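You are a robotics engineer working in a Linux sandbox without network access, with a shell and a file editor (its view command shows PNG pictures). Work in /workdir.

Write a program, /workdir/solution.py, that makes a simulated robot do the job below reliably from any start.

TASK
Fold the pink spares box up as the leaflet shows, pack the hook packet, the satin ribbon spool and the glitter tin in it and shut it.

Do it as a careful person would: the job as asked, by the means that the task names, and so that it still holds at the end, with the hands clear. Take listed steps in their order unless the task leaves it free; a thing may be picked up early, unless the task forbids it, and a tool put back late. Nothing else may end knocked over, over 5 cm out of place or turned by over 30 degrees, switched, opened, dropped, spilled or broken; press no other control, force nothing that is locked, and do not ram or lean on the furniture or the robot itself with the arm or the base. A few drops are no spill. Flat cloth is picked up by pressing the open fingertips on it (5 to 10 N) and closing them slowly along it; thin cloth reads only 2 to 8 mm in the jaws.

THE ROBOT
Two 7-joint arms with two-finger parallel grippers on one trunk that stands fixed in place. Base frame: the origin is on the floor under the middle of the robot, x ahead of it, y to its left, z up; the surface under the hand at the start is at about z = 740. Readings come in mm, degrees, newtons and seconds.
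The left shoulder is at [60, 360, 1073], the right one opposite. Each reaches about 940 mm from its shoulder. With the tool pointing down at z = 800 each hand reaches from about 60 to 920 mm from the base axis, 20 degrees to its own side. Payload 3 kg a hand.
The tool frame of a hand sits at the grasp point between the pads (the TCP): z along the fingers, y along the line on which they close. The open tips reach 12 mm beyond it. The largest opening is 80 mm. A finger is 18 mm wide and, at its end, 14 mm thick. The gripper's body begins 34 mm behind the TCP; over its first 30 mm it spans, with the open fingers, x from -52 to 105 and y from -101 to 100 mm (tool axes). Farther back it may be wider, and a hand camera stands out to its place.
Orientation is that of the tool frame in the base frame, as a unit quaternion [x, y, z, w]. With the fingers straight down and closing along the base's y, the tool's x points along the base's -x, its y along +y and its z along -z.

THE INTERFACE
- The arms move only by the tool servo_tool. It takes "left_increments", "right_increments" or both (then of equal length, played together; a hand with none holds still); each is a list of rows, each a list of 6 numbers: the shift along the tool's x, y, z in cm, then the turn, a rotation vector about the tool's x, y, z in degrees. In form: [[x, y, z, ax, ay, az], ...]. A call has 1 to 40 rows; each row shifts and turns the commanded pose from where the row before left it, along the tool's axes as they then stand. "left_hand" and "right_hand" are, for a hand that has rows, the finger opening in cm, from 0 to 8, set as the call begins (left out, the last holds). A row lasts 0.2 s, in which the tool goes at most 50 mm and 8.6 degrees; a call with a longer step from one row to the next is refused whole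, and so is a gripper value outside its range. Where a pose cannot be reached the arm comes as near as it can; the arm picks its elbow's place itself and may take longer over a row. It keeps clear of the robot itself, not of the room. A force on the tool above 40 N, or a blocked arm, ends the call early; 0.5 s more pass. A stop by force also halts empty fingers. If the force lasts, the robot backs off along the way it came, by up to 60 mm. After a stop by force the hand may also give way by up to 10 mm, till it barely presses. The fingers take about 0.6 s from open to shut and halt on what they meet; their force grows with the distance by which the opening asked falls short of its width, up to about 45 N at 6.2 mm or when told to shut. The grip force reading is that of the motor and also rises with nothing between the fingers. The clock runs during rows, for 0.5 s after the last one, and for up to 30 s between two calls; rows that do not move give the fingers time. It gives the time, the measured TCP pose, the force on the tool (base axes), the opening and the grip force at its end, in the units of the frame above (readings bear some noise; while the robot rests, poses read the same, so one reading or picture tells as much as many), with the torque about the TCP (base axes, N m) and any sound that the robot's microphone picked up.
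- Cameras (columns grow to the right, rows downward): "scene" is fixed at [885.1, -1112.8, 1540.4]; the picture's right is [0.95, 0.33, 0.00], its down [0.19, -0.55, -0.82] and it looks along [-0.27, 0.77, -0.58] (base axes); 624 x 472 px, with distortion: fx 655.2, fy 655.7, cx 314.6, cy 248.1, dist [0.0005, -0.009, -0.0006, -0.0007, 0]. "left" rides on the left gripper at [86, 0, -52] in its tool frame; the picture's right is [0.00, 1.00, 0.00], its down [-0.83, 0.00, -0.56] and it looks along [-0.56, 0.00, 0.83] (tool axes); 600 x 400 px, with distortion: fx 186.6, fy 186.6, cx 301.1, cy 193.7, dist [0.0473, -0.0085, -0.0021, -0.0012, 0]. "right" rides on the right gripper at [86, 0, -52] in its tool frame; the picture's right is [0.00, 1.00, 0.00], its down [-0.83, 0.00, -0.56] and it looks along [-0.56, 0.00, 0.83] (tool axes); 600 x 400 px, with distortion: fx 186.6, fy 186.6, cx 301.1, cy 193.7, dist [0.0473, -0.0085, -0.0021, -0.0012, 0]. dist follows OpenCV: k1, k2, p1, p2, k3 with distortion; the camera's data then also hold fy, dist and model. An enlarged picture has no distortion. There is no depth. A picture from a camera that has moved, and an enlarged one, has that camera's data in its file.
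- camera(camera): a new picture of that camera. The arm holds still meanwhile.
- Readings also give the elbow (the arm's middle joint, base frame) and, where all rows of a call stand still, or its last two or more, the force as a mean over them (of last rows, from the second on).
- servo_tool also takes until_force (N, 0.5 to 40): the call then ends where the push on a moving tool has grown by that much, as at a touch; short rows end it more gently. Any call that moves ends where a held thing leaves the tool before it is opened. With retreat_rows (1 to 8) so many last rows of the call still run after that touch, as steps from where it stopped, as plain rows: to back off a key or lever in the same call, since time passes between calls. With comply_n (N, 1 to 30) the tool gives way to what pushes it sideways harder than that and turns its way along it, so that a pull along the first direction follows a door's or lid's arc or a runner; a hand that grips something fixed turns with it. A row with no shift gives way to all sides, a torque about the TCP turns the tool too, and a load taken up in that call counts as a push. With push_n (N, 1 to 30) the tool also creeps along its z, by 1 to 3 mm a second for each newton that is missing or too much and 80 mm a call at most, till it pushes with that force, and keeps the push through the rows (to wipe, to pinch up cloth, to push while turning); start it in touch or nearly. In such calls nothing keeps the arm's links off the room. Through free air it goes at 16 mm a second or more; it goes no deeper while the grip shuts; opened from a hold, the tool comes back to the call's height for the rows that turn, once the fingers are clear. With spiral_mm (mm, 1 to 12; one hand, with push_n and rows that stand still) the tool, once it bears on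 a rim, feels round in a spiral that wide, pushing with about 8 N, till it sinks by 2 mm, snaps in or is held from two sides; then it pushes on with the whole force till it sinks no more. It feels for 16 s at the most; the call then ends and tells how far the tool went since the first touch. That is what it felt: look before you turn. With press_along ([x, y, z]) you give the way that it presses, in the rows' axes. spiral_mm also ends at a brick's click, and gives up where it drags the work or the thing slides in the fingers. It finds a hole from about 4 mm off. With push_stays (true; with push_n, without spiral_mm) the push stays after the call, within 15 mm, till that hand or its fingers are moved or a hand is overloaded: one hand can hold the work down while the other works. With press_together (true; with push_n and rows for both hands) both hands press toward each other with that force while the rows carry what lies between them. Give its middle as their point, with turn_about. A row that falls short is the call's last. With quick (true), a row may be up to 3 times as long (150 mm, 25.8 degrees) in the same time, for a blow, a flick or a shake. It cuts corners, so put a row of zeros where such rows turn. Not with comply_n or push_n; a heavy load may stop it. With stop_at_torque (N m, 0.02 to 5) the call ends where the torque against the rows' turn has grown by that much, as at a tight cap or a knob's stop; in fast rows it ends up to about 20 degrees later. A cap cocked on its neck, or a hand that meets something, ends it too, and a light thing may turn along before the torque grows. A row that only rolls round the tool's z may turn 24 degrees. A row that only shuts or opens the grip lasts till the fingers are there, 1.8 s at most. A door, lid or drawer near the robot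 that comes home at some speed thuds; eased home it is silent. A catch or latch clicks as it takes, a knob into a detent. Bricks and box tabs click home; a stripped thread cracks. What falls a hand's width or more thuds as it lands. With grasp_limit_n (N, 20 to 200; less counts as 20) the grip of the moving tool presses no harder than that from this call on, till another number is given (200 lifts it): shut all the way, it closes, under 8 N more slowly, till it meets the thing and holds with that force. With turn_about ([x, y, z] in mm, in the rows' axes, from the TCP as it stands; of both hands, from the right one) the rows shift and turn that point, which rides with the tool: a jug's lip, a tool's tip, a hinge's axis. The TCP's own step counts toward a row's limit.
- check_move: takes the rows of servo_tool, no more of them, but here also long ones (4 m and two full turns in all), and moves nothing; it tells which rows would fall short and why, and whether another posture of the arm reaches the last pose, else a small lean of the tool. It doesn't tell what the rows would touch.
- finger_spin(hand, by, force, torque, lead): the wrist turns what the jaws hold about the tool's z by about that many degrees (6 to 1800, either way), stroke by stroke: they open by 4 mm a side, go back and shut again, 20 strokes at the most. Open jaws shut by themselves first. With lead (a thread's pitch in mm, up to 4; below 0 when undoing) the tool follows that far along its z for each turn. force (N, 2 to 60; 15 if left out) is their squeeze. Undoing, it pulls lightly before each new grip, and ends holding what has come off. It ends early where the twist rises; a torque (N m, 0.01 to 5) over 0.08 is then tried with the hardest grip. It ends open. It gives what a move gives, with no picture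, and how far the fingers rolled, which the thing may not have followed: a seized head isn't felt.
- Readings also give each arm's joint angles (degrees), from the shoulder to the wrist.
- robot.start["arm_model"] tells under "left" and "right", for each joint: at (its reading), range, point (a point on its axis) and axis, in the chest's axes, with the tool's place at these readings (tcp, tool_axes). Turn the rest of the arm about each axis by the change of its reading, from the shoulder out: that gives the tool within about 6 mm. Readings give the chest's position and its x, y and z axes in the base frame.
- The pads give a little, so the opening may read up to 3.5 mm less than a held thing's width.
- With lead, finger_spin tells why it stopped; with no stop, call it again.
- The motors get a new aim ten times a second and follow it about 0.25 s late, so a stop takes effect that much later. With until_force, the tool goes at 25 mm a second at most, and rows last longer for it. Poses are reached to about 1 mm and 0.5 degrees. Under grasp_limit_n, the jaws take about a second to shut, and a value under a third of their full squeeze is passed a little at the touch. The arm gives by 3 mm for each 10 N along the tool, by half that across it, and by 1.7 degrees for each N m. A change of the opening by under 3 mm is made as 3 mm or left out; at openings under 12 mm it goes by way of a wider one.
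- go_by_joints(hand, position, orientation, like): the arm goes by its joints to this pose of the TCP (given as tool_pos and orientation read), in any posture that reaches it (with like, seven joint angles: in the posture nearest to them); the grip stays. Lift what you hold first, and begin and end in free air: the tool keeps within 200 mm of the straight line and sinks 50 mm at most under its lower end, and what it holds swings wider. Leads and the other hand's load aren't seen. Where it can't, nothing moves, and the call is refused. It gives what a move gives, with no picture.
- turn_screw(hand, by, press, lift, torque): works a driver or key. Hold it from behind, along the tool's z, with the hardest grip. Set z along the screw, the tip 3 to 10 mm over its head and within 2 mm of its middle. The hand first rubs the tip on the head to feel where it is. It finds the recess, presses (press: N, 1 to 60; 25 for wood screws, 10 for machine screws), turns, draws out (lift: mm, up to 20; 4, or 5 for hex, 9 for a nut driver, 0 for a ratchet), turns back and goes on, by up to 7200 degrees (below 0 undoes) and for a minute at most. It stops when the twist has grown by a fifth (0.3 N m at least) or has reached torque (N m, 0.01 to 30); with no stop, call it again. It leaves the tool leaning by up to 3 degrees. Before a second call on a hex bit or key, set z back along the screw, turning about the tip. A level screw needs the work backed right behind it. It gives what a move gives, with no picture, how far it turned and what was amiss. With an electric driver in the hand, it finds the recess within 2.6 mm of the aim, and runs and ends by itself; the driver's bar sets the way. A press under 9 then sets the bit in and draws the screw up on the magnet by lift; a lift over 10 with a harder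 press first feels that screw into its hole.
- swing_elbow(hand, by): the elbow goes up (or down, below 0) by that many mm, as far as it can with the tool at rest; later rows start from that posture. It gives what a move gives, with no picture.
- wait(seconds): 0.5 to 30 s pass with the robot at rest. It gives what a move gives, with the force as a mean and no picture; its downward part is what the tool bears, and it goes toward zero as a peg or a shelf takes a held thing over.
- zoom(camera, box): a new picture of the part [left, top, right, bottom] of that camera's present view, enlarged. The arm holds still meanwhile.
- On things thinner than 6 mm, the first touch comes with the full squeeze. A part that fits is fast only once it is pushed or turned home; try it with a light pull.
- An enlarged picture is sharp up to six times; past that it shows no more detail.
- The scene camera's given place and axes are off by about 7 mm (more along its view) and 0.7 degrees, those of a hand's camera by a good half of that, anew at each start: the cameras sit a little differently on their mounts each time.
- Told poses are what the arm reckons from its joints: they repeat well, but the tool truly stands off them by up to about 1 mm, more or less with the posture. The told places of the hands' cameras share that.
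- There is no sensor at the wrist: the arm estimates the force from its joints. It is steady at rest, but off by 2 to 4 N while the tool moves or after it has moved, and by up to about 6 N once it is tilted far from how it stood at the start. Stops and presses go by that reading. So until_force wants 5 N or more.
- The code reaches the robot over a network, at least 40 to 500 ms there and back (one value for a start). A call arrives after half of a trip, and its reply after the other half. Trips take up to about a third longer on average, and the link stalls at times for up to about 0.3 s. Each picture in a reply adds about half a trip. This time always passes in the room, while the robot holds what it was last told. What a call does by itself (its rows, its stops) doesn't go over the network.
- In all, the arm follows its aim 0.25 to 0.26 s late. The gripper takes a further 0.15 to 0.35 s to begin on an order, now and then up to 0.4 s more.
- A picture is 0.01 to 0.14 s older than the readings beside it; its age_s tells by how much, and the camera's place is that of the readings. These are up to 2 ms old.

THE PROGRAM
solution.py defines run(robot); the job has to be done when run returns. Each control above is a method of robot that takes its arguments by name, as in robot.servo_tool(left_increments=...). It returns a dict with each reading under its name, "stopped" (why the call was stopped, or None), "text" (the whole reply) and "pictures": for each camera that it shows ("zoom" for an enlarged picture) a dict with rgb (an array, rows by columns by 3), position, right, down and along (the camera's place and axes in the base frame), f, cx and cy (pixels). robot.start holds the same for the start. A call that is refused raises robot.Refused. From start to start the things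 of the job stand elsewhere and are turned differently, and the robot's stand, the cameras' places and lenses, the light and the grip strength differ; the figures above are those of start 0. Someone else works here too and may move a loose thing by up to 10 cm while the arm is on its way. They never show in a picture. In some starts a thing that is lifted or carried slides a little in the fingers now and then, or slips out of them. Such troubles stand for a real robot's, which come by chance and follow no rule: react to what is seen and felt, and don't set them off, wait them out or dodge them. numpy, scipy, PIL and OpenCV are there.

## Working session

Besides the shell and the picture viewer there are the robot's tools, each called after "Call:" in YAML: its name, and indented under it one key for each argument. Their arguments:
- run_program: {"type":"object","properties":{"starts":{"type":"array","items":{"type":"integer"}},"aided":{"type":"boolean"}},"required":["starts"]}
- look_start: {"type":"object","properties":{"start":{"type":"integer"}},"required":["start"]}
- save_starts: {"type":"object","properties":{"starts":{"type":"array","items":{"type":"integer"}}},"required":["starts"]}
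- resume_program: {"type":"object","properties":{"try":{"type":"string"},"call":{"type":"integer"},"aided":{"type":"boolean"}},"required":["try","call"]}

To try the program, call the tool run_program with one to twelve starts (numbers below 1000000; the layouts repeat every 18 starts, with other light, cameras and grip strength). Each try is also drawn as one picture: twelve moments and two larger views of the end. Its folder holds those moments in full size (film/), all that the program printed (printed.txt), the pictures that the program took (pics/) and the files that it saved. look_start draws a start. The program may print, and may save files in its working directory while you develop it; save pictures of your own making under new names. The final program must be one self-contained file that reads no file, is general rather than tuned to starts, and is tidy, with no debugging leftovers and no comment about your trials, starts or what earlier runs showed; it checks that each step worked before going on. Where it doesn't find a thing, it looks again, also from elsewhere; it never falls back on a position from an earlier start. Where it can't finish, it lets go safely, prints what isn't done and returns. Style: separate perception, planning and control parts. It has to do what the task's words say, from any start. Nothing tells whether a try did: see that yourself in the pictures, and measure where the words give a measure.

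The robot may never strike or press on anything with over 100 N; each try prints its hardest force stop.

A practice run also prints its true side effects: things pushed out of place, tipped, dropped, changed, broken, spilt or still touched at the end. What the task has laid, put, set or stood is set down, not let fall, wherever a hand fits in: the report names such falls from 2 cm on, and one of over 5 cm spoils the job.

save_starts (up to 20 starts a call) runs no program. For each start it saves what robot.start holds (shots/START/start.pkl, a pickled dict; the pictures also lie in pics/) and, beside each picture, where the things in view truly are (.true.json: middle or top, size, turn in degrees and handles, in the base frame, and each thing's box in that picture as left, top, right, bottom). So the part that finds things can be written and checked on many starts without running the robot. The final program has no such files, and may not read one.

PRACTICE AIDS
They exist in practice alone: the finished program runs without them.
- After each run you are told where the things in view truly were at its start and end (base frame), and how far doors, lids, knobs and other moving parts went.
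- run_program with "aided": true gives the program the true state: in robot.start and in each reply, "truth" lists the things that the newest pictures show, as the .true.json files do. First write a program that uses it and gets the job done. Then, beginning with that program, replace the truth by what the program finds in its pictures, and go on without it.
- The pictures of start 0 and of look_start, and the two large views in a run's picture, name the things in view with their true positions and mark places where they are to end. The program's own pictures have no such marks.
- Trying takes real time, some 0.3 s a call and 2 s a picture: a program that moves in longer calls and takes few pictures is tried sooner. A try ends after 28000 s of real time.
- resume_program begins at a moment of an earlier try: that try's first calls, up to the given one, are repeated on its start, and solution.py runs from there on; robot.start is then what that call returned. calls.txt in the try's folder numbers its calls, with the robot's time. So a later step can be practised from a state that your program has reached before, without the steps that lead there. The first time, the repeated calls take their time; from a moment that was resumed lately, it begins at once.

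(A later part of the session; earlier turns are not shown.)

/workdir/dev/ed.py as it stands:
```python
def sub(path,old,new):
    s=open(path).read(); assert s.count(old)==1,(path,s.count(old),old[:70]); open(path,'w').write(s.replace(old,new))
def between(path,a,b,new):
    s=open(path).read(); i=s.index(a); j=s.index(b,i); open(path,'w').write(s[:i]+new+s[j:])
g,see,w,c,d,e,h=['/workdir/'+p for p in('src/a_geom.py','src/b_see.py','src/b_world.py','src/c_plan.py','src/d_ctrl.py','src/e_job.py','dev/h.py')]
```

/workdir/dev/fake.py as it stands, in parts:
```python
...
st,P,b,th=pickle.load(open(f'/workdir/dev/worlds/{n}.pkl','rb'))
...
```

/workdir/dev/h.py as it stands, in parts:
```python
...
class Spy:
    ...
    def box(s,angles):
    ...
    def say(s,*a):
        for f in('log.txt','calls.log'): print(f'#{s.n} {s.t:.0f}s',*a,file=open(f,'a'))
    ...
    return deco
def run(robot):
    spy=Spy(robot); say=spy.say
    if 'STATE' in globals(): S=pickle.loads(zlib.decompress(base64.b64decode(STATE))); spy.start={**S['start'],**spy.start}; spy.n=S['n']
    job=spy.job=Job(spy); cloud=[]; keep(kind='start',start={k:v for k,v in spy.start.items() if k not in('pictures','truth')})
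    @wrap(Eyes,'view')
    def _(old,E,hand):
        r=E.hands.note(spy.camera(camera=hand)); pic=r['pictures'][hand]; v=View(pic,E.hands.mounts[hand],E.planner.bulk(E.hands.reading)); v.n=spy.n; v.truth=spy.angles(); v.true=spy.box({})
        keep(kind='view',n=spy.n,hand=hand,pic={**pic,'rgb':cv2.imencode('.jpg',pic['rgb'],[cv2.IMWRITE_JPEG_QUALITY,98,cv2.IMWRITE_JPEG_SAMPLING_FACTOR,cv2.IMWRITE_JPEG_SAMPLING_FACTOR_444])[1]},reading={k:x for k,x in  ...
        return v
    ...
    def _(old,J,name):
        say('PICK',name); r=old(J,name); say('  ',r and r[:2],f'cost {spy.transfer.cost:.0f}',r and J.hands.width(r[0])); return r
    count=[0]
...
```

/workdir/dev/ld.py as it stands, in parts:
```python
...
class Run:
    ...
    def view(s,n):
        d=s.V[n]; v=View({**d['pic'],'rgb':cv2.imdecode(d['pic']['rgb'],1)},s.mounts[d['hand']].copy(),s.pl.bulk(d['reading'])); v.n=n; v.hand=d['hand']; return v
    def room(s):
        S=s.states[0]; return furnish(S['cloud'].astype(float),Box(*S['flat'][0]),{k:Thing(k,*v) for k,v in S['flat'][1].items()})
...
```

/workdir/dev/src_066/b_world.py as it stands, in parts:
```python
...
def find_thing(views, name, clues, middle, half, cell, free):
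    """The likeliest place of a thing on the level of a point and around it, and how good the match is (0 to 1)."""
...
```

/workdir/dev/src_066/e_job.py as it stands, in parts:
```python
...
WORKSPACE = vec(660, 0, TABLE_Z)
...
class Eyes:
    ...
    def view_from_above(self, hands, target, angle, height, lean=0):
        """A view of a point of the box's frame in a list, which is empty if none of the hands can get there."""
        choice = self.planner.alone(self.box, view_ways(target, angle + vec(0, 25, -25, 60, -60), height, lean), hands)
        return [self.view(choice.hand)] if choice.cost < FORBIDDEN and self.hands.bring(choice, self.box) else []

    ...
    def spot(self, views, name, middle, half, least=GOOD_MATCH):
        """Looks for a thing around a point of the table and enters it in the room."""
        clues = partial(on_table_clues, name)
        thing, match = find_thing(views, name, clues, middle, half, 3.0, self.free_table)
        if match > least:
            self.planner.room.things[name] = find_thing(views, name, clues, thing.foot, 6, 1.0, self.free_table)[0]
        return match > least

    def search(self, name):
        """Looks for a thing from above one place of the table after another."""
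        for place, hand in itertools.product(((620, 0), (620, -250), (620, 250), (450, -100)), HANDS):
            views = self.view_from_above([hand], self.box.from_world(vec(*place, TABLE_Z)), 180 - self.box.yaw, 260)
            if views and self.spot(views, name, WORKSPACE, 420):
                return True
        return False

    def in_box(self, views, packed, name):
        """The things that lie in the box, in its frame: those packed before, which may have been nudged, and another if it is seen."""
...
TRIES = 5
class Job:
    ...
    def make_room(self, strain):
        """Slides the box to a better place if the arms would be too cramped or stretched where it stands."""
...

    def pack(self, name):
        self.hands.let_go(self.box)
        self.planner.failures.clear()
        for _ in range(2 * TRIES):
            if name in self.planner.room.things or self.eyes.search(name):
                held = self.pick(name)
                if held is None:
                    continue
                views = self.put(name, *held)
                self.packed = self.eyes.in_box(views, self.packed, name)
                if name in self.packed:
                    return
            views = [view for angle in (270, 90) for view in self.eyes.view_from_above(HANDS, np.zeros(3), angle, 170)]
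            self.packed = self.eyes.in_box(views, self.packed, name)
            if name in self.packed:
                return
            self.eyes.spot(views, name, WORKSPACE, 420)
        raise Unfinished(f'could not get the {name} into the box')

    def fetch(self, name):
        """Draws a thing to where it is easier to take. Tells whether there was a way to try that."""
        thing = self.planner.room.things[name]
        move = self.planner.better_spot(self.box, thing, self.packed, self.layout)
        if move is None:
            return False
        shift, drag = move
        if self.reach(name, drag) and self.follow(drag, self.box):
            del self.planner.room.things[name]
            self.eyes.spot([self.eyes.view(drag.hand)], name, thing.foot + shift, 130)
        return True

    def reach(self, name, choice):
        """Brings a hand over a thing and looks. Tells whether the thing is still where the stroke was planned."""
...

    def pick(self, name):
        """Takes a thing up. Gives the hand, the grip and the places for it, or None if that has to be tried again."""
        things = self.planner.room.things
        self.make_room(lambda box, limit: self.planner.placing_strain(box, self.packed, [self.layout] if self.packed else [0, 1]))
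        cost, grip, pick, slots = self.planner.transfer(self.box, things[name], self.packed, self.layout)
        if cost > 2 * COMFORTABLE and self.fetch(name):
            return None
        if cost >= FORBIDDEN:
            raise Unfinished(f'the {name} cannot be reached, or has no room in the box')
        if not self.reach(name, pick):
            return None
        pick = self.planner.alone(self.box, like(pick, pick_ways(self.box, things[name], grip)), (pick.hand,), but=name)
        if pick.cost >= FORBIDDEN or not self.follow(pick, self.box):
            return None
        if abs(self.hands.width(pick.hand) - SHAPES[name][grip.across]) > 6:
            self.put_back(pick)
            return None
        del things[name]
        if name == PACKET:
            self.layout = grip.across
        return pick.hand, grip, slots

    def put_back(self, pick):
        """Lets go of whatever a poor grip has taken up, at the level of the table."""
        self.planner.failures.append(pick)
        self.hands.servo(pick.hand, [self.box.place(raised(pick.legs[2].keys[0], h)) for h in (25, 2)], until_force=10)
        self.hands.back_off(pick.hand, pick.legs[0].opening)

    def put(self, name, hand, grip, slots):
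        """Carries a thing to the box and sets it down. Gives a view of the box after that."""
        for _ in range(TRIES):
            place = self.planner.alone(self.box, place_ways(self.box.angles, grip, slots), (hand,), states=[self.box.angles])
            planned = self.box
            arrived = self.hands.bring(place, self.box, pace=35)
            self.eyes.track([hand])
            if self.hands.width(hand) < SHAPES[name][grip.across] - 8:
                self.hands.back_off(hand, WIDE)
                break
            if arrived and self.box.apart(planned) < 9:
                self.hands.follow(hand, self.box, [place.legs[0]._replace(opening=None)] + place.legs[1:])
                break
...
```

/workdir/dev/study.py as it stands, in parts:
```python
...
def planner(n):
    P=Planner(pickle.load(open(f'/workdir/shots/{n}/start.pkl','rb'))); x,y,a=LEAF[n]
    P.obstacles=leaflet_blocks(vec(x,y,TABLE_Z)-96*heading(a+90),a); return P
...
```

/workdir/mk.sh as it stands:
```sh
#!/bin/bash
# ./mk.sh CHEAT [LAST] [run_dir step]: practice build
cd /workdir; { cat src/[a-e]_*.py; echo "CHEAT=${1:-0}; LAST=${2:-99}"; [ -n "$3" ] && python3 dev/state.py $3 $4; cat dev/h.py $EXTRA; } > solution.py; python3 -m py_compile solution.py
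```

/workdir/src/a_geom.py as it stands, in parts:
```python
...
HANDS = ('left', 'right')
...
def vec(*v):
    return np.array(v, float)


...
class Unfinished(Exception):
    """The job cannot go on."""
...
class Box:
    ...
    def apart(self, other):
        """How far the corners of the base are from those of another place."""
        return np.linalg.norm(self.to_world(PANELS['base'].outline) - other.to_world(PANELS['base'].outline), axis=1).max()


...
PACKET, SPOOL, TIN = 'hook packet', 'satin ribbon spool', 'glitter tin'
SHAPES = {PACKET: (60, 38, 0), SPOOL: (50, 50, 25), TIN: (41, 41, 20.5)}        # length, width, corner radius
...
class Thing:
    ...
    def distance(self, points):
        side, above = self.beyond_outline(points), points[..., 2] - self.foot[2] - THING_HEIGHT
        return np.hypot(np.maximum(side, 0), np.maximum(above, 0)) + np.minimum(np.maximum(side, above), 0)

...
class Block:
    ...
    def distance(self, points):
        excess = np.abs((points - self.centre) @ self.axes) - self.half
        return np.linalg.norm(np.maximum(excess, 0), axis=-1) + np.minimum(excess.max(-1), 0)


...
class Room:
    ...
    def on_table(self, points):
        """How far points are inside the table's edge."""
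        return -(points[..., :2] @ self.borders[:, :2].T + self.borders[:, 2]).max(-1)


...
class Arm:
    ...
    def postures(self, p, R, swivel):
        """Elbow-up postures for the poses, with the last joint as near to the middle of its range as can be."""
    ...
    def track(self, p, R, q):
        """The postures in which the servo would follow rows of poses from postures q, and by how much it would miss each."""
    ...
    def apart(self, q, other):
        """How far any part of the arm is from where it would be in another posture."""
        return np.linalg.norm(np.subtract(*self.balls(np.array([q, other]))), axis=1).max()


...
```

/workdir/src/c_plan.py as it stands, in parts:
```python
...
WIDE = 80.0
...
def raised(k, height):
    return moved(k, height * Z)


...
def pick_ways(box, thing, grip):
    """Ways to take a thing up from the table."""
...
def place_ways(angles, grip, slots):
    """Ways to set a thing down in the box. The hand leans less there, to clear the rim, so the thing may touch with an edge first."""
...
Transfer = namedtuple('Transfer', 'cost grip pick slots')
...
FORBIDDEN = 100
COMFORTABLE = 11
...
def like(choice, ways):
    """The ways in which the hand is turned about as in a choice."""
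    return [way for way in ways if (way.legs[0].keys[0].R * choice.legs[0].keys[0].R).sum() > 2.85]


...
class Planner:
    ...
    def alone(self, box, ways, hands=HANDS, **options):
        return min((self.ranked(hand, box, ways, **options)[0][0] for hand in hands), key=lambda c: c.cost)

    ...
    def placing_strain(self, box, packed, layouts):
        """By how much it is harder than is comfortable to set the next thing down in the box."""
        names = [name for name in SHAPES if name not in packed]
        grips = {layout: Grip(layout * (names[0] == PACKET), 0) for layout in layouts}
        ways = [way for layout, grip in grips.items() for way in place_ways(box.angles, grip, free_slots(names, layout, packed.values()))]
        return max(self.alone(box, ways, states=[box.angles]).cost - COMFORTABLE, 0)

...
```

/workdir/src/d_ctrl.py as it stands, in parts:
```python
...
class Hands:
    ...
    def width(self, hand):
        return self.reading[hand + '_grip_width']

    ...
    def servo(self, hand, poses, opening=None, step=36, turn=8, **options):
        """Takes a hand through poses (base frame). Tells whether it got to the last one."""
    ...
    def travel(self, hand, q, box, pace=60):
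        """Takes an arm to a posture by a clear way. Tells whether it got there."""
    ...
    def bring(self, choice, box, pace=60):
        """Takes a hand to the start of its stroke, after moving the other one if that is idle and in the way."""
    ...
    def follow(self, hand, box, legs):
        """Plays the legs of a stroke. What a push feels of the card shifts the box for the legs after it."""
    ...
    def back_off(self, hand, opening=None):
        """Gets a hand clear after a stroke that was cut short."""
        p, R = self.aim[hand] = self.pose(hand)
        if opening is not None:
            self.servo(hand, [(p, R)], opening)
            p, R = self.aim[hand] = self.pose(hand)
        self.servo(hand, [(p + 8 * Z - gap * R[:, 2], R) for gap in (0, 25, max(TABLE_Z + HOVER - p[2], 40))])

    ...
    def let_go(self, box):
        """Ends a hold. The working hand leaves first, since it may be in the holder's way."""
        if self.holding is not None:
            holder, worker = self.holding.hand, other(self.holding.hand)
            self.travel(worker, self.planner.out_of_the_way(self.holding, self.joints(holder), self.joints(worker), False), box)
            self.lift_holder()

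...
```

```bash
cd /workdir && grep -h "room 16" runs/066_*/log.txt; cat src/b_world.py; sed -n 150,252p src/b_see.py
```

```text
#42 78s room 16 off 0.7 [590 -238 27] h[0 1] s[3 0] g[-1 -2] 3
#41 66s room 16 off 1.2 [593 -163 76] h[0 0] s[2 1] g[-1 0] 3
#42 80s room 16 off 0.7 [577 -263 79] h[2 2] s[3 0] g[-2 0] 3
#41 66s room 16 off 0.5 [546 -201 51] h[-1 -1] s[2 -1] g[-3 -1] 3
#44 84s room 16 off 0.9 [528 190 77] h[0 -2] s[1 1] g[0 -1] 3
#45 73s room 16 off 0.9 [586 -196 70] h[1 0] s[4 0] g[0 -2] 3
#42 74s room 16 off 1.2 [590 -153 17] h[2 -1] s[4 0] g[-2 -1] 3


# ======================================================================== perception: the room

def stereo_points(views):
    """Points of the room on which the first picture and the others of the same camera agree."""
    first, (position, axes) = views[0], views[0].camera()
    detail = [np.log(cv2.GaussianBlur(view.rgb, (0, 0), 0.8).clip(0) + 25) for view in views]
    nearness = np.linspace(1 / 1600, 1 / 150, 130)
    costs = np.empty((len(nearness),) + first.clear.shape, np.float32)
    for i, near in enumerate(nearness):
        total, count = 0, 0
        for view, image in zip(views[1:], detail[1:]):
            there, turned = view.camera()
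            homography = view.K @ turned.T @ (axes + near * np.outer(position - there, Z)) @ np.linalg.inv(first.K)
            both = cv2.warpPerspective(np.dstack([image, view.clear.astype(np.float32)]), homography, first.size,
                                       flags=cv2.INTER_LINEAR | cv2.WARP_INVERSE_MAP)
            difference = cv2.transform(both[..., :3] - detail[0], np.full((1, 3), 1 / 3))
            mean = cv2.blur(difference, (5, 5))
            seen = cv2.erode(both[..., 3], np.ones((5, 5))) > 0.99
            total, count = total + seen * (cv2.blur(difference ** 2, (5, 5)) - 0.9 * mean ** 2), count + seen
        costs[i] = np.where(count >= 2, total / np.maximum(count, 1), 1)
    best = costs.argmin(0).clip(1, len(nearness) - 2)
    before, least, after = (np.take_along_axis(costs, best[None] + k, 0)[0] for k in (-1, 0, 1))
    rival = np.where(np.abs(np.arange(len(nearness))[:, None, None] - best) > 4, costs, 1).min(0)
    sure = (rival > 3 * least + 4e-4) & (np.maximum(before, after) < 1) & (costs[0] < 1) & (cv2.erode(first.clear.astype(np.uint8), np.ones((5, 5))) > 0)
    step = best + 0.5 * (before - after) / np.maximum(before + after - 2 * least, 1e-9)
    rows, columns = np.nonzero(sure)
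    depth = 1 / np.interp(step[sure], np.arange(len(nearness)), nearness)
    return position + first.rays(np.column_stack([columns, rows]).astype(float)) * depth[:, None]


def confirmed(clouds):
    """The points of each cloud that lie close to several points of the others."""
    kept = []
    for i, cloud in enumerate(clouds):
        others = cKDTree(np.concatenate(clouds[:i] + clouds[i + 1:]))
        kept.append(cloud[others.query(cloud, k=[4], distance_upper_bound=7)[0][:, 0] < 7])
    return np.concatenate(kept)


def find_leaflet(points):
    """The leaflet on its stand and the wall at its back, from the largest sloping plane among the points."""
    points = points[(points[:, 2] > TABLE_Z + 12) & (points[:, 2] < TABLE_Z + 300) & (np.abs(points[:, :2] - (700, 0)) < 700).all(1)]
    high = points[points[:, 2] > TABLE_Z + 100]
    if len(high) < 200:
        return []
    trios = high[np.random.default_rng(0).integers(len(high), size=(400, 3))]
    normals = np.cross(trios[:, 1] - trios[:, 0], trios[:, 2] - trios[:, 0])
    normals /= np.linalg.norm(normals, axis=1, keepdims=True) + 1e-9
    support = (np.abs(points[::8] @ normals.T - (trios[:, 0] * normals).sum(1)) < 6).sum(0) * (np.abs(np.abs(normals[:, 2]) - 0.45) < 0.25)
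    middle, normal = trios[support.argmax(), 0], normals[support.argmax()]
    for _ in range(3):
        sheet = points[np.abs((points - middle) @ normal) < 8]
        sheet = sheet[np.linalg.norm(sheet - np.median(sheet, 0), axis=1) < 400]
        middle, normal = sheet.mean(0), np.linalg.eigh(np.cov(sheet.T))[1][:, 0]
    normal = normal * np.sign(normal[2])
    along = unit(np.cross(Z, normal))
    up = np.cross(normal, along)
    low, high = np.percentile((sheet - middle) @ along, (0.3, 99.7))
    width = max(high - low, 2 * LEAFLET[0] - (high - low))
    foot = middle + along * (low + high) / 2 + up * (TABLE_Z - middle[2]) / up[2]
    level = np.column_stack([along, np.cross(Z, along), Z])
    return [Block(foot + up * LEAFLET[1] / 2, np.column_stack([along, up, normal]), (width, LEAFLET[1], 6)),
            Block(foot + up * LEAFLET[1] + level @ vec(0, 204, 0), level, (3000, 400, 2000))]


def furnish(points, box, things):
    """The room as the points show it."""
    height, fixtures = points[:, 2] - TABLE_Z, find_leaflet(points)
    apart = distance_to_card(box.from_world(points) * (1, 1, 0), box.angles) > 12
    near = apart & (np.abs(points[:, :2] - (700, 0)) < 600).all(1)
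    standing = near & (height > 9) & (height < 150)
    for known in fixtures + list(things.values()):
        standing &= known.distance(points) > 16
    level = np.concatenate([points[near & (np.abs(height) < 6)], box.to_world(PANELS['base'].outline * 1.2)])
    room = Room(fixtures + [Clutter(points[standing])], cv2.boxPoints(cv2.minAreaRect(level[:, :2].astype(np.float32))))
    room.things = things
    return room


# ======================================================================== perception: the things

def on_table_clues(name, view):
    """How well each pixel matches the colour of a thing, and how far it tells anything: glare and card do not."""
    if name == TIN:         # only a little bluer than the table
        grey = ramp(np.abs(view.warm + 0.015), 0.085, 0.055) * ramp(view.blue, 0.17, 0.13) * ramp(view.light, -0.85, -0.65)
        return np.clip(view.blue / 0.06, -0.5, 1.2) * grey, view.clear * (1 - view.pink)
    if name == SPOOL:
        match = ramp(view.blue, 0.08, 0.2) * ramp(view.warm, 0, 0.04)
    else:
        match = ramp(view.warm, -0.06, -0.2) * ramp(view.blue, -0.02, 0.03)
    match = np.maximum(match, ndimage.binary_fill_holes(match > 0.5) & (match <= 0.5))
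    beside = cv2.dilate(match, np.ones((31, 31)))
    return match, view.clear * np.maximum(match, (1 - view.pink) * (1 - beside * ramp(view.light, 0.1, 0.25)))


def in_box_clues(box, others, view):
    """Which pixels are not card, and which of them show the floor of the box where no other thing lies."""
    pixels = np.mgrid[:view.size[0], :view.size[1]].T.astype(float)
    with np.errstate(all='ignore'):
        tops, feet = (view.on_level(pixels, box.origin[2] + CARD + height) for height in (THING_HEIGHT, 0))
    eye, axes = view.camera()
    known = view.clear & (cast(view, box, pixels)[0] > (tops - eye) @ axes[:, 2]) & (np.abs(box.from_world(tops)[..., :2]) < (90, 70)).all(-1)
    for thing, level in itertools.product(others, (tops, feet)):
        known &= thing.beyond_outline(box.from_world(level)) > 2
    return 1 - view.pink, cv2.erode(known.astype(np.uint8), np.ones((5, 5)))


def find_thing(views, name, clues, middle, half, cell, free):
    """The likeliest place of a thing on the level of a point and around it, and how good the match is (0 to 1)."""
    plan, z = Plan(middle, half + 48, cell), middle[2]
    spots = np.concatenate([plan.corner + cell * np.mgrid[:plan.count, :plan.count].T, np.full((plan.count, plan.count, 1), z)], -1)
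    total, weights, known = 0, 1e-6, 0
    for view in views:
        images = np.dstack(clues(view))
        levels = [plan.warp(view, images, level) for level in [z + THING_HEIGHT] + [z] * (name != TIN)]
        colour, telling = np.min(levels, 0)[..., 0], levels[0][..., 1]
        weight = telling * (300 / np.linalg.norm(spots - view.camera()[0], axis=-1)) ** 3
        total, weights, known = total + weight * colour, weights + weight, np.maximum(known, telling)
    evidence = np.dstack([known * total / weights, known]).astype(np.float32)
    yaws = np.arange(0, 180, 3.0) if name == PACKET else [0.0]
    around = cell * (np.mgrid[:2 * int(48 / cell) + 1, :2 * int(48 / cell) + 1].T - int(48 / cell))

    def mean_in(shape):
        sums = cv2.filter2D(evidence, -1, shape / shape.sum(), borderType=cv2.BORDER_CONSTANT)
        return 1.2 * sums[..., 0] / (sums[..., 1] + 0.2)

    scores = []
    for yaw in yaws:
        beyond = Thing(name, np.zeros(3), yaw).beyond_outline(around)
        inside = ramp(beyond, cell / 2, -cell / 2)
        scores.append(mean_in(inside) - mean_in(ramp(beyond, 12, 8) - inside))
    scores = np.array(scores) * (free(spots) & (np.abs(spots - middle).max(-1) <= half))
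    i, row, column = np.unravel_index(scores.argmax(), scores.shape)
    return Thing(name, spots[row, column], yaws[i]), scores.max()
    contrast = np.linalg.norm(expected, axis=1)
    match = clear * (seen * expected[:, None]).sum(2) / (contrast[:, None] + 1e-3) / np.hypot(np.linalg.norm(seen, axis=2), 0.25)
    best = np.argmax(match - 0.15 * (shifts / reach) ** 2, 1).clip(1, len(shifts) - 2)
    before, peak, after = (match[np.arange(len(best)), best + k] for k in (-1, 0, 1))
    shift = shifts[best] + 0.25 * np.clip((after - before) / np.maximum(2 * peak - before - after, 1e-3), -2, 2)
    edges = Edges(SAMPLED[shown], points[shown], pixels + shift[:, None] * normals, normals, peak > 0.65)
    return Edges(*(part[(contrast > 0.5) & clear[:, len(shifts) // 2]] for part in edges))


def fit_box(views, box, reaches, play, loose={}, calibrate=False):
    """Fits the box's place, its loose creases and, if asked, the cameras' mounts to pictures, each with a play about its present value."""
    mounts = list({id(view.mount): view.mount for view in views}.values()) if calibrate else []
    guess = np.concatenate([box.origin[:2], [box.yaw], [box.angles.get(name, 0) for name in loose], *[0 * m for m in mounts]])
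    spread = np.concatenate([[play, play, play / 2.5], list(loose.values()), *[MOUNT_PLAY] * len(mounts)])
    values = np.concatenate([guess[:3 + len(loose)], *mounts])

    def unpack(values):
        fitted = Box(*values[:3], {**box.angles, **dict(zip(loose, values[3:]))})
        return fitted, {id(mount): m for mount, m in zip(mounts, values[3 + len(loose):].reshape(-1, len(MOUNT_PLAY)))}

    def misses(values):
        fitted, offsets = unpack(values)
        placed = folded(fitted, edges.panels, edges.points)
        pixels = [view.project(placed[owner == i], offsets.get(id(view.mount))) for i, view in enumerate(views)]
        return ((np.concatenate(pixels) - edges.pixels) * edges.normals).sum(1)

    for reach in reaches:
        matches = [find_edges(view, unpack(values)[0], reach) for view in views]
        edges, owner = Edges(*map(np.concatenate, zip(*matches))), np.repeat(np.arange(len(views)), [len(m.found) for m in matches])
        group = owner * len(PANELS) + edges.panels
        share = edges.found * 12 / (np.bincount(group, minlength=1)[group] + 8)       # the errors along one panel are much alike
        slopes = np.array([misses(values + 0.05 * step) for step in np.eye(len(values))]) - misses(values)
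        slopes /= 0.05
        for _ in range(4):
            error = misses(values)
            weight, pull = share / (1 + (error / (0.25 * reach)) ** 2), 1 / (spread ** 2 + (values - guess) ** 2 / 3)
            stiffness = (slopes * weight) @ slopes.T + np.diag(pull)
            values = values - np.linalg.solve(stiffness, (slopes * weight) @ error + pull * (values - guess))
        for mount in mounts:
            mount[:] = unpack(values)[1][id(mount)]
    count = (edges.found & (np.abs(misses(values)) < 1.5)).sum()
    return Fit(unpack(values)[0], count, count / (len(owner) + 10))


def search_box(views, box, reach, turns):
    """The place of the box that explains the pink in the pictures best, from a search over the table."""
    cell, half = 4.0, 330
    plan, z = Plan(box.origin, reach + half, cell), box.origin[2] + CARD
    scores = np.zeros((len(turns), plan.count, plan.count))
    for view in views:
        eye = view.camera()[0]
        evidence = plan.warp(view, (2 * view.pink - 1) * view.clear, z)
        for i, turn in enumerate(turns):
            shape = np.zeros((2 * int(half / cell) + 1,) * 2, np.uint8)
            for name, (R, t) in world_frames(Box(*box.origin[:2], box.yaw + turn, box.angles, box.origin[2])).items():
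                corners = PANELS[name].outline @ R.T + t
                shadow = eye + (corners - eye) * ((eye[2] - z) / np.maximum(eye[2] - corners[:, 2:], 30))
                cv2.fillConvexPoly(shape, np.round((shadow - box.origin)[:, :2] / cell + int(half / cell)).astype(np.int32), 1)
            scores[i] += cv2.filter2D(evidence, -1, 2.0 * shape - cv2.dilate(shape, np.ones((9, 9))), borderType=cv2.BORDER_CONSTANT)
    edge = int(half / cell)
    scores = scores[:, edge:-edge, edge:-edge]
    i, row, column = np.unravel_index(scores.argmax(), scores.shape)
    return Box(*plan.place(column + edge, row + edge), box.yaw + turns[i], box.angles, box.origin[2])


def mismatch(views, box):
    """How many pixels of the pictures differ from what they should show of the box."""
    total = 0.0
    for view in views:
        pixels = np.mgrid[0.5:view.size[0]:2, 0.5:view.size[1]:2].T
        seen, clear = (sample(image, pixels) for image in (view.pink, view.clear))
        total += 4 * (cv2.GaussianBlur((cast(view, box, pixels)[1] - seen) * clear, (0, 0), 1.2) ** 2).sum()
    return total


def follow_box(views, box, span):
    """The box as the pictures show it, starting from how it is believed to be. Span gives some creases before and after a stroke."""
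    def fitted(box, play, slack):
        loose = {name: slack if name in span else 1 for name in {**box.angles, **span} if name not in box.locked()}
        return fit_box(views, box, (12, 6, 3), play, loose)

    fit = fitted(box, 2.5, 3)
    if fit.support < 0.75 or fit.box.apart(box) > 6:
        fit = max(fit, fitted(search_box(views, box, 130, np.arange(-40, 41, 5.0)), 8, 3), key=lambda fit: fit.support * fit.count ** 0.3)
    if span:
        old, new = np.array(list(span.values())).T
        count = int(np.abs(new - old).max() / 6) + 1
        rivals = [fit.box.changed(zip(span, old + (new - old) * k / count)) for k in range(count + 3)]
        rival = fitted(min(rivals, key=partial(mismatch, views)), 2.5, 10)
        if mismatch(views, rival.box) < mismatch(views, fit.box) - CLEARLY:
            return rival
    return fit


def study_box(views, box, creases):
    """The box as the pictures show it, when some of its creases may stand at any angle."""
    fit = follow_box(views, box, {})
    for name in [name for name in PANELS if name in creases] * 2:
        rivals = sorted((fit.box.changed({name: angle}) for angle in range(-30, 125, 8)), key=partial(mismatch, views))
        for rival in [fit_box(views, rival, (12, 6, 3), 2.5, dict.fromkeys(creases, 10)) for rival in rivals[:4]]:
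            if mismatch(views, rival.box) < mismatch(views, fit.box) - CLEARLY / 2:
                fit = rival
    return fit
```

```bash
cd /workdir/dev && export OMP_NUM_THREADS=1 OPENBLAS_NUM_THREADS=1 && cat > /tmp/e1.py <<'EOF'
from ed import *
between(e,"    def pack(self, name):","    def fetch(self, name):",'''    def pack(self, name):
        self.hands.let_go(self.box)
        self.planner.failures.clear()
        for _ in range(2 * TRIES):
            if name in self.planner.room.things or self.eyes.search(name):
                transfer = self.pick(name)
                if transfer is None or not self.put(name, transfer):
                    continue
                self.packed = self.eyes.in_box(self.eyes.track([transfer.pick.hand]), self.packed, name)
                if name in self.packed:
                    return
            views = [view for angle in (270, 90) for view in self.eyes.view_from_above(HANDS, np.zeros(3), angle, 170)]
            self.packed = self.eyes.in_box(views, self.packed, name)
            if name in self.packed:
                return
            self.eyes.spot(views, name, WORKSPACE, 420)
        raise Unfinished(f'could not get the {name} into the box')

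''')
between(e,"    def pick(self, name):","def run(robot):",'''    def pick(self, name):
        """Takes a thing up. Gives the transfer that this begins, or None if it has to be tried again."""
        things = self.planner.room.things
        self.make_room(lambda box, limit: self.planner.placing_strain(box, self.packed, [self.layout] if self.packed else [0, 1]))
        cost, grip, pick, slots = self.planner.transfer(self.box, things[name], self.packed, self.layout)
        if cost > 2 * COMFORTABLE and self.fetch(name):
            return None
        if cost >= FORBIDDEN:
            raise Unfinished(f'the {name} cannot be reached, or has no room in the box')
        if not self.reach(name, pick):
            return None
        pick = self.planner.alone(self.box, like(pick, pick_ways(self.box, things[name], grip)), (pick.hand,), but=name)
        if pick.cost >= FORBIDDEN or not self.follow(pick, self.box):
            return None
        if abs(self.hands.width(pick.hand) - SHAPES[name][grip.across]) > 6:
            self.put_back(pick, self.box)
            return None
        if name == PACKET:
            self.layout = grip.across
        return Transfer(cost, grip, pick, slots)

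    def put_back(self, pick, box):
        """Lets go of whatever a hand has taken up, on the spot where it took it."""
        self.planner.failures.append(pick)
        self.hands.travel(pick.hand, pick.postures[-1], self.box, pace=35)
        self.hands.servo(pick.hand, [box.place(raised(pick.legs[2].keys[0], h)) for h in (25, 2)], until_force=10)
        self.hands.back_off(pick.hand, pick.legs[0].opening)

    def put(self, name, transfer):
        """Carries a thing to the box and sets it down. Tells whether it has left its old place for good."""
        _, grip, pick, slots = transfer
        hand, at_first, thing = pick.hand, self.box, self.planner.room.things.pop(name)
        for _ in range(TRIES):
            planned = self.box
            place = self.planner.alone(self.box, place_ways(self.box.angles, grip, slots), (hand,), states=[self.box.angles])
            arrived = place.cost < FORBIDDEN and self.hands.bring(place, self.box, pace=35)
            self.eyes.track([hand])
            if self.hands.width(hand) < SHAPES[name][grip.across] - 8:
                self.hands.back_off(hand, WIDE)
                return True
            if arrived and self.box.apart(planned) < 9:
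                if not self.hands.follow(hand, self.box, [place.legs[0]._replace(opening=None)] + place.legs[1:]):
                    self.hands.back_off(hand, place.legs[2].opening)
                return True
            self.planner.failures += [] if arrived else [place]
        self.put_back(pick, at_first)
        self.planner.room.things[name] = thing
        return False


''')
sub('/workdir/dev/h.py',"say('  ',r and r[:2],f'cost {spy.transfer.cost:.0f}',r and J.hands.width(r[0]))","say('  ',r and (r.pick.hand,tuple(r.grip)),f'cost {spy.transfer.cost:.0f}',r and J.hands.width(r.pick.hand))")
EOF
PYTHONPATH=. python3 /tmp/e1.py; cat > m4.py <<'EOF'
from ld import *
for name in sys.argv[1:]:
    R=Run(name); n0=R.states[0]['n']; views=[R.view(n) for n in sorted(R.V) if n<=n0]; room=R.room(); out=[]
    op=lambda s:np.all([room.on_table(s)>-60]+[b.distance(s)>10 for b in room.fixtures if isinstance(b,Block)],0)
    for k in SHAPES:
        t,m=find_thing(views,k,partial(on_table_clues,k),vec(660,0,740),420,3.0,op)
        t2,m2=find_thing(views,k,partial(on_table_clues,k),vec(660,0,740),420,3.0,lambda s:op(s)&(np.linalg.norm(s-t.foot,axis=-1)>55))
        out.append(f'{k[:4]} {m:.2f} / {m2:.2f}{t2.foot[:2].round()}')
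    print(name,len(views),*out,flush=True)
EOF
(python3 m4.py $(cd ../runs; ls -d 065*) > /tmp/a.txt 2>&1 & python3 m4.py $(cd ../runs; ls -d 066*) > /tmp/b.txt 2>&1; wait); cat /tmp/a.txt /tmp/b.txt; cd .. && ./mk.sh 0 && cd dev && python3 fake.py 5 | tail -5
```

```text
065_start1 16 hook 0.82 / 0.47[921. 213.] sati 0.80 / 0.00[1023.  321.] glit 0.77 / 0.30[864. 162.]
065_start11 15 hook 0.85 / 0.54[ 957. -204.] sati 0.79 / 0.00[ 996. -279.] glit 0.68 / 0.41[1080. -411.]
065_start15 16 hook 0.83 / 0.43[ 888. -273.] sati 0.76 / 0.00[ 987. -291.] glit 0.73 / 0.20[ 765. -333.]
065_start16 16 hook 0.85 / 0.57[ 999. -309.] sati 0.81 / 0.02[1044. -363.] glit 0.70 / 0.13[954. -96.]
065_start17 16 hook 0.82 / 0.42[ 957. -213.] sati 0.79 / 0.00[1029. -237.] glit 0.78 / 0.46[1080. -414.]
065_start2 16 hook 0.82 / 0.37[ 882. -273.] sati 0.78 / 0.01[1020. -294.] glit 0.62 / 0.21[ 996. -240.]
065_start4 16 hook 0.76 / 0.44[ 885. -348.] sati 0.80 / 0.01[ 924. -399.] glit 0.73 / 0.23[ 912. -339.]
065_start7 16 hook 0.82 / 0.47[1029. -207.] sati 0.79 / 0.01[1065. -267.] glit 0.80 / 0.18[1068. -201.]
066_start0 16 hook 0.82 / 0.45[ 885. -282.] sati 0.80 / 0.01[ 972. -291.] glit 0.86 / 0.18[831. -21.]
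066_start10 16 hook 0.85 / 0.44[ 957. -351.] sati 0.75 / 0.01[1071. -348.] glit 0.91 / 0.16[969. -63.]
066_start12 16 hook 0.82 / 0.45[ 927. -384.] sati 0.78 / 0.00[1074. -372.] glit 0.77 / 0.20[ 288. -195.]
066_start3 16 hook 0.81 / 0.48[ 852. -312.] sati 0.79 / 0.01[ 957. -315.] glit 0.76 / 0.22[822. -78.]
066_start5 16 hook 0.82 / 0.46[927. 330.] sati 0.83 / 0.01[993. 321.] glit 0.82 / 0.14[300. 306.]
066_start6 16 hook 0.86 / 0.42[ 885. -273.] sati 0.78 / 0.00[ 963. -303.] glit 0.76 / 0.24[912. -78.]
066_start8 15 hook 0.83 / 0.48[ 927. -381.] sati 0.80 / 0.00[ 963. -420.] glit 0.81 / 0.21[ 294. -183.]
066_start9 16 hook 0.85 / 0.46[ 960. -276.] sati 0.79 / 0.01[1062. -285.] glit 0.87 / 0.16[942. -42.]
#509 931s   ok r cost 0 hold [84 -73] [5 -5 -7]
#511 931s   see lr moved 0 off 0.0 sup 1.00 back 88/nan lid 93/nan flap 86/nan
#511 931s DONE 
#515 942s end real 56
```

Call:
run_program:
  starts: [19,20,22,23,24,26,29,30,31,32,33,34]
  aided: true

```text
start 19: the program did not end by itself; ended at 84 s after 49 calls; force stops 0; side effects: none; picture: runs/067_start19/film.png
truly, at the start (base frame, mm): pink spares box middle [542.0, 84.0, 741.0], turned 68.0 degrees; hook packet middle [822.0, 257.0, 749.0], turned 169.0 degrees; pink spares box inside top [540.0, 85.0, 743.0], turned 68.0 degrees; satin ribbon spool middle [524.0, 282.0, 749.0], turned 26.0 degrees; glitter tin middle [732.0, 210.0, 749.0], turned 6.0 degrees; box leaflet middle [590.0, 434.0, 873.0], turned 0.0 degrees; pink spares box right lid wing middle [410.0, 246.0, 741.0], turned to 0.0 degrees (shut 90.0, open 0.0); pink spares box left front ear middle [586.0, -54.0, 741.0], turned to -0.0 degrees (shut 90.0, open 0.0); pink spares box right back ear middle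 [498.0, 222.0, 741.0], turned to 0.0 degrees (shut 90.0, open 0.0); pink spares box front wall middle [627.0, 50.0, 741.0], turned to -0.0 degrees (shut 90.0, open 0.0); pink spares box wall top middle [654.0, 39.0, 741.0], turned to -0.0 degrees (shut 90.0, open 0.0); pink spares box left side middle [500.0, -20.0, 741.0], turned to -0.0 degrees (shut 90.0, open 0.0); pink spares box inner wall middle [680.0, 29.0, 741.0], turned to -0.0 degrees (shut 90.0, open 0.0); pink spares box lid middle [375.0, 151.0, 741.0], turned to -0.0 degrees (shut 90.0, open 0.0); pink spares box right side middle [583.0, 188.0, 741.0], turned to -0.0 degrees (shut 90.0, open 0.0); pink spares box lid flap middle [299.0, 182.0, 741.0], turned to -0.0 degrees (shut 90.0, open 0.0)
truly, at the end (base frame, mm): pink spares box middle [542.0, 84.0, 741.0], turned 68.0 degrees; hook packet middle [822.0, 257.0, 749.0], turned 169.0 degrees; pink spares box inside top [540.0, 85.0, 743.0], turned 68.0 degrees; satin ribbon spool middle [524.0, 282.0, 749.0], turned 26.0 degrees; glitter tin middle [732.0, 210.0, 749.0], turned 6.0 degrees; pink spares box back wall middle [456.0, 119.0, 741.0], turned to -0.0 degrees (shut 90.0, open 0.0); pink spares box lid middle [375.0, 151.0, 741.0], turned to -0.0 degrees (shut 90.0, open 0.0); pink spares box left back ear middle [415.0, 15.0, 741.0], turned to 0.0 degrees (shut 90.0, open 0.0); pink spares box right back ear middle [498.0, 222.0, 741.0], turned to 0.0 degrees (shut 90.0, open 0.0); pink spares box left lid wing middle [335.0, 59.0, 741.0], turned to 0.0 degrees (shut 90.0, open 0.0); pink spares box right lid wing middle [410.0, 246.0, 741.0], turned to 0.0 degrees (shut 90.0, open 0.0); pink spares box left side middle [500.0,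 -20.0, 741.0], turned to -0.0 degrees (shut 90.0, open 0.0); pink spares box right side middle [583.0, 188.0, 741.0], turned to -0.0 degrees (shut 90.0, open 0.0); pink spares box lid flap middle [299.0, 182.0, 741.0], turned to -0.0 degrees (shut 90.0, open 0.0); pink spares box front wall middle [627.0, 50.0, 741.0], turned to -0.0 degrees (shut 90.0, open 0.0); pink spares box wall top middle [654.0, 39.0, 741.0], turned to -0.0 degrees (shut 90.0, open 0.0)
truly, parts that move: pink spares box right lid wing turns from 90 (shut) to 0 (open) degrees: 0 at the start, 0 to 0 on the way, 0 at the end; pink spares box left front ear turns from 90 (shut) to 0 (open) degrees: -0 at the start, -0 to -0 on the way, -0 at the end; pink spares box right back ear turns from 90 (shut) to 0 (open) degrees: 0 at the start, 0 to 0 on the way, 0 at the end; pink spares box front wall turns from 90 (shut) to 0 (open) degrees: -0 at the start, -0 to -0 on the way, -0 at the end; pink spares box wall top turns from 90 (shut) to 0 (open) degrees: -0 at the start, -0 to -0 on the way, -0 at the end; pink spares box left side turns from 90 (shut) to 0 (open) degrees: -0 at the start, -0 to -0 on the way, -0 at the end; pink spares box inner wall turns from 90 (shut) to 0 (open) degrees: -0 at the start, -0 to -0 on the way, -0 at the end; pink spares box lid turns from 90 (shut) to 0 (open) degrees: -0 at the start, -0 to -0 on the way, -0 at the end

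start 20: the program ran to its end; ended at 1097 s after 564 calls; force stops 15, the hardest at 50 N; side effects: none; picture: runs/067_start20/film.png
truly, at the start (base frame, mm): pink spares box middle [530.0, -121.0, 741.0], turned -152.0 degrees; hook packet middle [796.0, -201.0, 749.0], turned -86.0 degrees; pink spares box inside top [531.0, -122.0, 743.0], turned -152.0 degrees; satin ribbon spool middle [617.0, 54.0, 749.0], turned -31.0 degrees; glitter tin middle [904.0, -161.0, 749.0], turned -31.0 degrees; pink spares box inner wall middle [461.0, 12.0, 741.0], turned to -0.0 degrees (shut 90.0, open 0.0); pink spares box wall top middle [474.0, -13.0, 741.0], turned to -0.0 degrees (shut 90.0, open 0.0); pink spares box front wall middle [488.0, -39.0, 741.0], turned to -0.0 degrees (shut 90.0, open 0.0); pink spares box left front ear middle [587.0, 13.0, 741.0], turned to -0.0 degrees (shut 90.0, open 0.0); pink spares box right front ear middle [388.0, -90.0, 741.0], turned to -0.0 degrees (shut 90.0, open 0.0); pink spares box left side middle [630.0, -69.0, 741.0], turned to -0.0 degrees (shut 90.0, open 0.0); pink spares box right back ear middle [474.0, -254.0, 741.0], turned to 0.0 degrees (shut 90.0, open 0.0); pink spares box right side middle [431.0, -172.0, 741.0], turned to -0.0 degrees (shut 90.0, open 0.0); pink spares box right lid wing middle [525.0, -329.0, 741.0], turned to 0.0 degrees (shut 90.0, open 0.0); pink spares box back wall middle [573.0, -202.0, 741.0], turned to -0.0 degrees (shut 90.0, open 0.0); box leaflet middle [795.0, 101.0, 873.0], turned -45.0 degrees
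truly, at the end (base frame, mm): pink spares box middle [516.0, -90.0, 741.0], turned -155.0 degrees; pink spares box right lid wing middle [443.0, -128.0, 774.0], turned to 89.8 degrees (shut 90.0, open 0.0); pink spares box right side middle [437.0, -126.0, 767.0], turned to 89.2 degrees (shut 90.0, open 0.0); pink spares box lid middle [519.0, -97.0, 793.0], turned to 91.9 degrees (shut 90.0, open 0.0); pink spares box back wall middle [545.0, -152.0, 767.0], turned to 87.4 degrees (shut 90.0, open 0.0); pink spares box wall top middle [490.0, -32.0, 793.0], turned to 85.4 degrees (shut 90.0, open 0.0); pink spares box lid flap middle [493.0, -40.0, 773.0], turned to 87.7 degrees (shut 90.0, open 0.0); pink spares box inner wall middle [491.0, -36.0, 768.0], turned to 93.8 degrees (shut 90.0, open 0.0); pink spares box front wall middle [489.0, -29.0, 767.0], turned to 89.4 degrees (shut 90.0, open 0.0); pink spares box left lid wing middle [593.0, -59.0, 774.0], turned to 88.7 degrees (shut 90.0, open 0.0); pink spares box left side middle [595.0, -54.0, 767.0], turned to 89.2 degrees (shut 90.0, open 0.0); orange reel cap middle [700.0, -439.0, 749.0], turned 45.0 degrees
truly, parts that move: pink spares box inner wall turns from 90 (shut) to 0 (open) degrees: -0 at the start, -0 to 134.7 on the way, 93.8 at the end; pink spares box wall top turns from 90 (shut) to 0 (open) degrees: -0 at the start, -0 to 89.6 on the way, 85.4 at the end; pink spares box front wall turns from 90 (shut) to 0 (open) degrees: -0 at the start, -0.2 to 90.6 on the way, 89.4 at the end; pink spares box left front ear turns from 90 (shut) to 0 (open) degrees: -0 at the start, -52.6 to 145.7 on the way, 89.6 at the end; pink spares box right front ear turns from 90 (shut) to 0 (open)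 degrees: -0 at the start, -64.4 to 144.3 on the way, 89.6 at the end; pink spares box left side turns from 90 (shut) to 0 (open) degrees: -0 at the start, -0 to 155.5 on the way, 89.2 at the end; pink spares box right back ear turns from 90 (shut) to 0 (open) degrees: 0 at the start, -56.8 to 146.2 on the way, 89.4 at the end; pink spares box right side turns from 90 (shut) to 0 (open) degrees: -0 at the start, -0 to 156.6 on the way, 89.2 at the end

start 22: the program ran to its end; ended at 974 s after 513 calls; force stops 4, the hardest at 40 N; side effects: none; picture: runs/067_start22/film.png
truly, at the start (base frame, mm): pink spares box middle [534.0, -218.0, 741.0], turned 30.0 degrees; hook packet middle [748.0, -220.0, 749.0], turned -77.0 degrees; pink spares box inside top [533.0, -217.0, 743.0], turned 30.0 degrees; satin ribbon spool middle [588.0, -6.0, 749.0], turned 124.0 degrees; glitter tin middle [697.0, -106.0, 749.0], turned -22.0 degrees; pink spares box left front ear middle [484.0, -355.0, 741.0], turned to -0.0 degrees (shut 90.0, open 0.0); pink spares box inner wall middle [609.0, -348.0, 741.0], turned to -0.0 degrees (shut 90.0, open 0.0); pink spares box wall top middle [595.0, -323.0, 741.0], turned to -0.0 degrees (shut 90.0, open 0.0); pink spares box front wall middle [580.0, -298.0, 741.0], turned to -0.0 degrees (shut 90.0, open 0.0); orange reel cap middle [700.0, -509.0, 749.0], turned 45.0 degrees; pink spares box left side middle [437.0, -275.0, 741.0], turned to -0.0 degrees (shut 90.0, open 0.0); pink spares box lid flap middle [402.0, 8.0, 741.0], turned to -0.0 degrees (shut 90.0, open 0.0); teal bobbin middle [742.0, -467.0, 746.0], turned 45.0 degrees; pink spares box lid middle [444.0, -63.0, 741.0], turned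 to -0.0 degrees (shut 90.0, open 0.0); pink spares box right lid wing middle [529.0, -10.0, 741.0], turned to 0.0 degrees (shut 90.0, open 0.0); pink spares box right front ear middle [677.0, -242.0, 741.0], turned to -0.0 degrees (shut 90.0, open 0.0)
truly, at the end (base frame, mm): pink spares box middle [524.0, -218.0, 741.0], turned 29.0 degrees; pink spares box inside top [523.0, -217.0, 743.0], turned 29.0 degrees; pink spares box wall top middle [554.0, -274.0, 793.0], turned to 77.9 degrees (shut 90.0, open 0.0); pink spares box left lid wing middle [450.0, -254.0, 774.0], turned to 89.8 degrees (shut 90.0, open 0.0); pink spares box lid middle [520.0, -212.0, 793.0], turned to 91.9 degrees (shut 90.0, open 0.0); pink spares box left side middle [448.0, -260.0, 767.0], turned to 89.2 degrees (shut 90.0, open 0.0); pink spares box lid flap middle [550.0, -267.0, 773.0], turned to 87.8 degrees (shut 90.0, open 0.0); pink spares box inner wall middle [553.0, -271.0, 769.0], turned to 101.1 degrees (shut 90.0, open 0.0); pink spares box left back ear middle [442.0, -191.0, 767.0], turned to 89.6 degrees (shut 90.0, open 0.0); pink spares box front wall middle [556.0, -277.0, 767.0], turned to 89.6 degrees (shut 90.0, open 0.0); pink spares box back wall middle [491.0, -159.0, 767.0], turned to 87.5 degrees (shut 90.0, open 0.0); pink spares box right lid wing middle [594.0, -176.0, 774.0], turned to 89.6 degrees (shut 90.0, open 0.0); pink spares box right side middle [600.0, -177.0, 767.0], turned to 89.2 degrees (shut 90.0, open 0.0)
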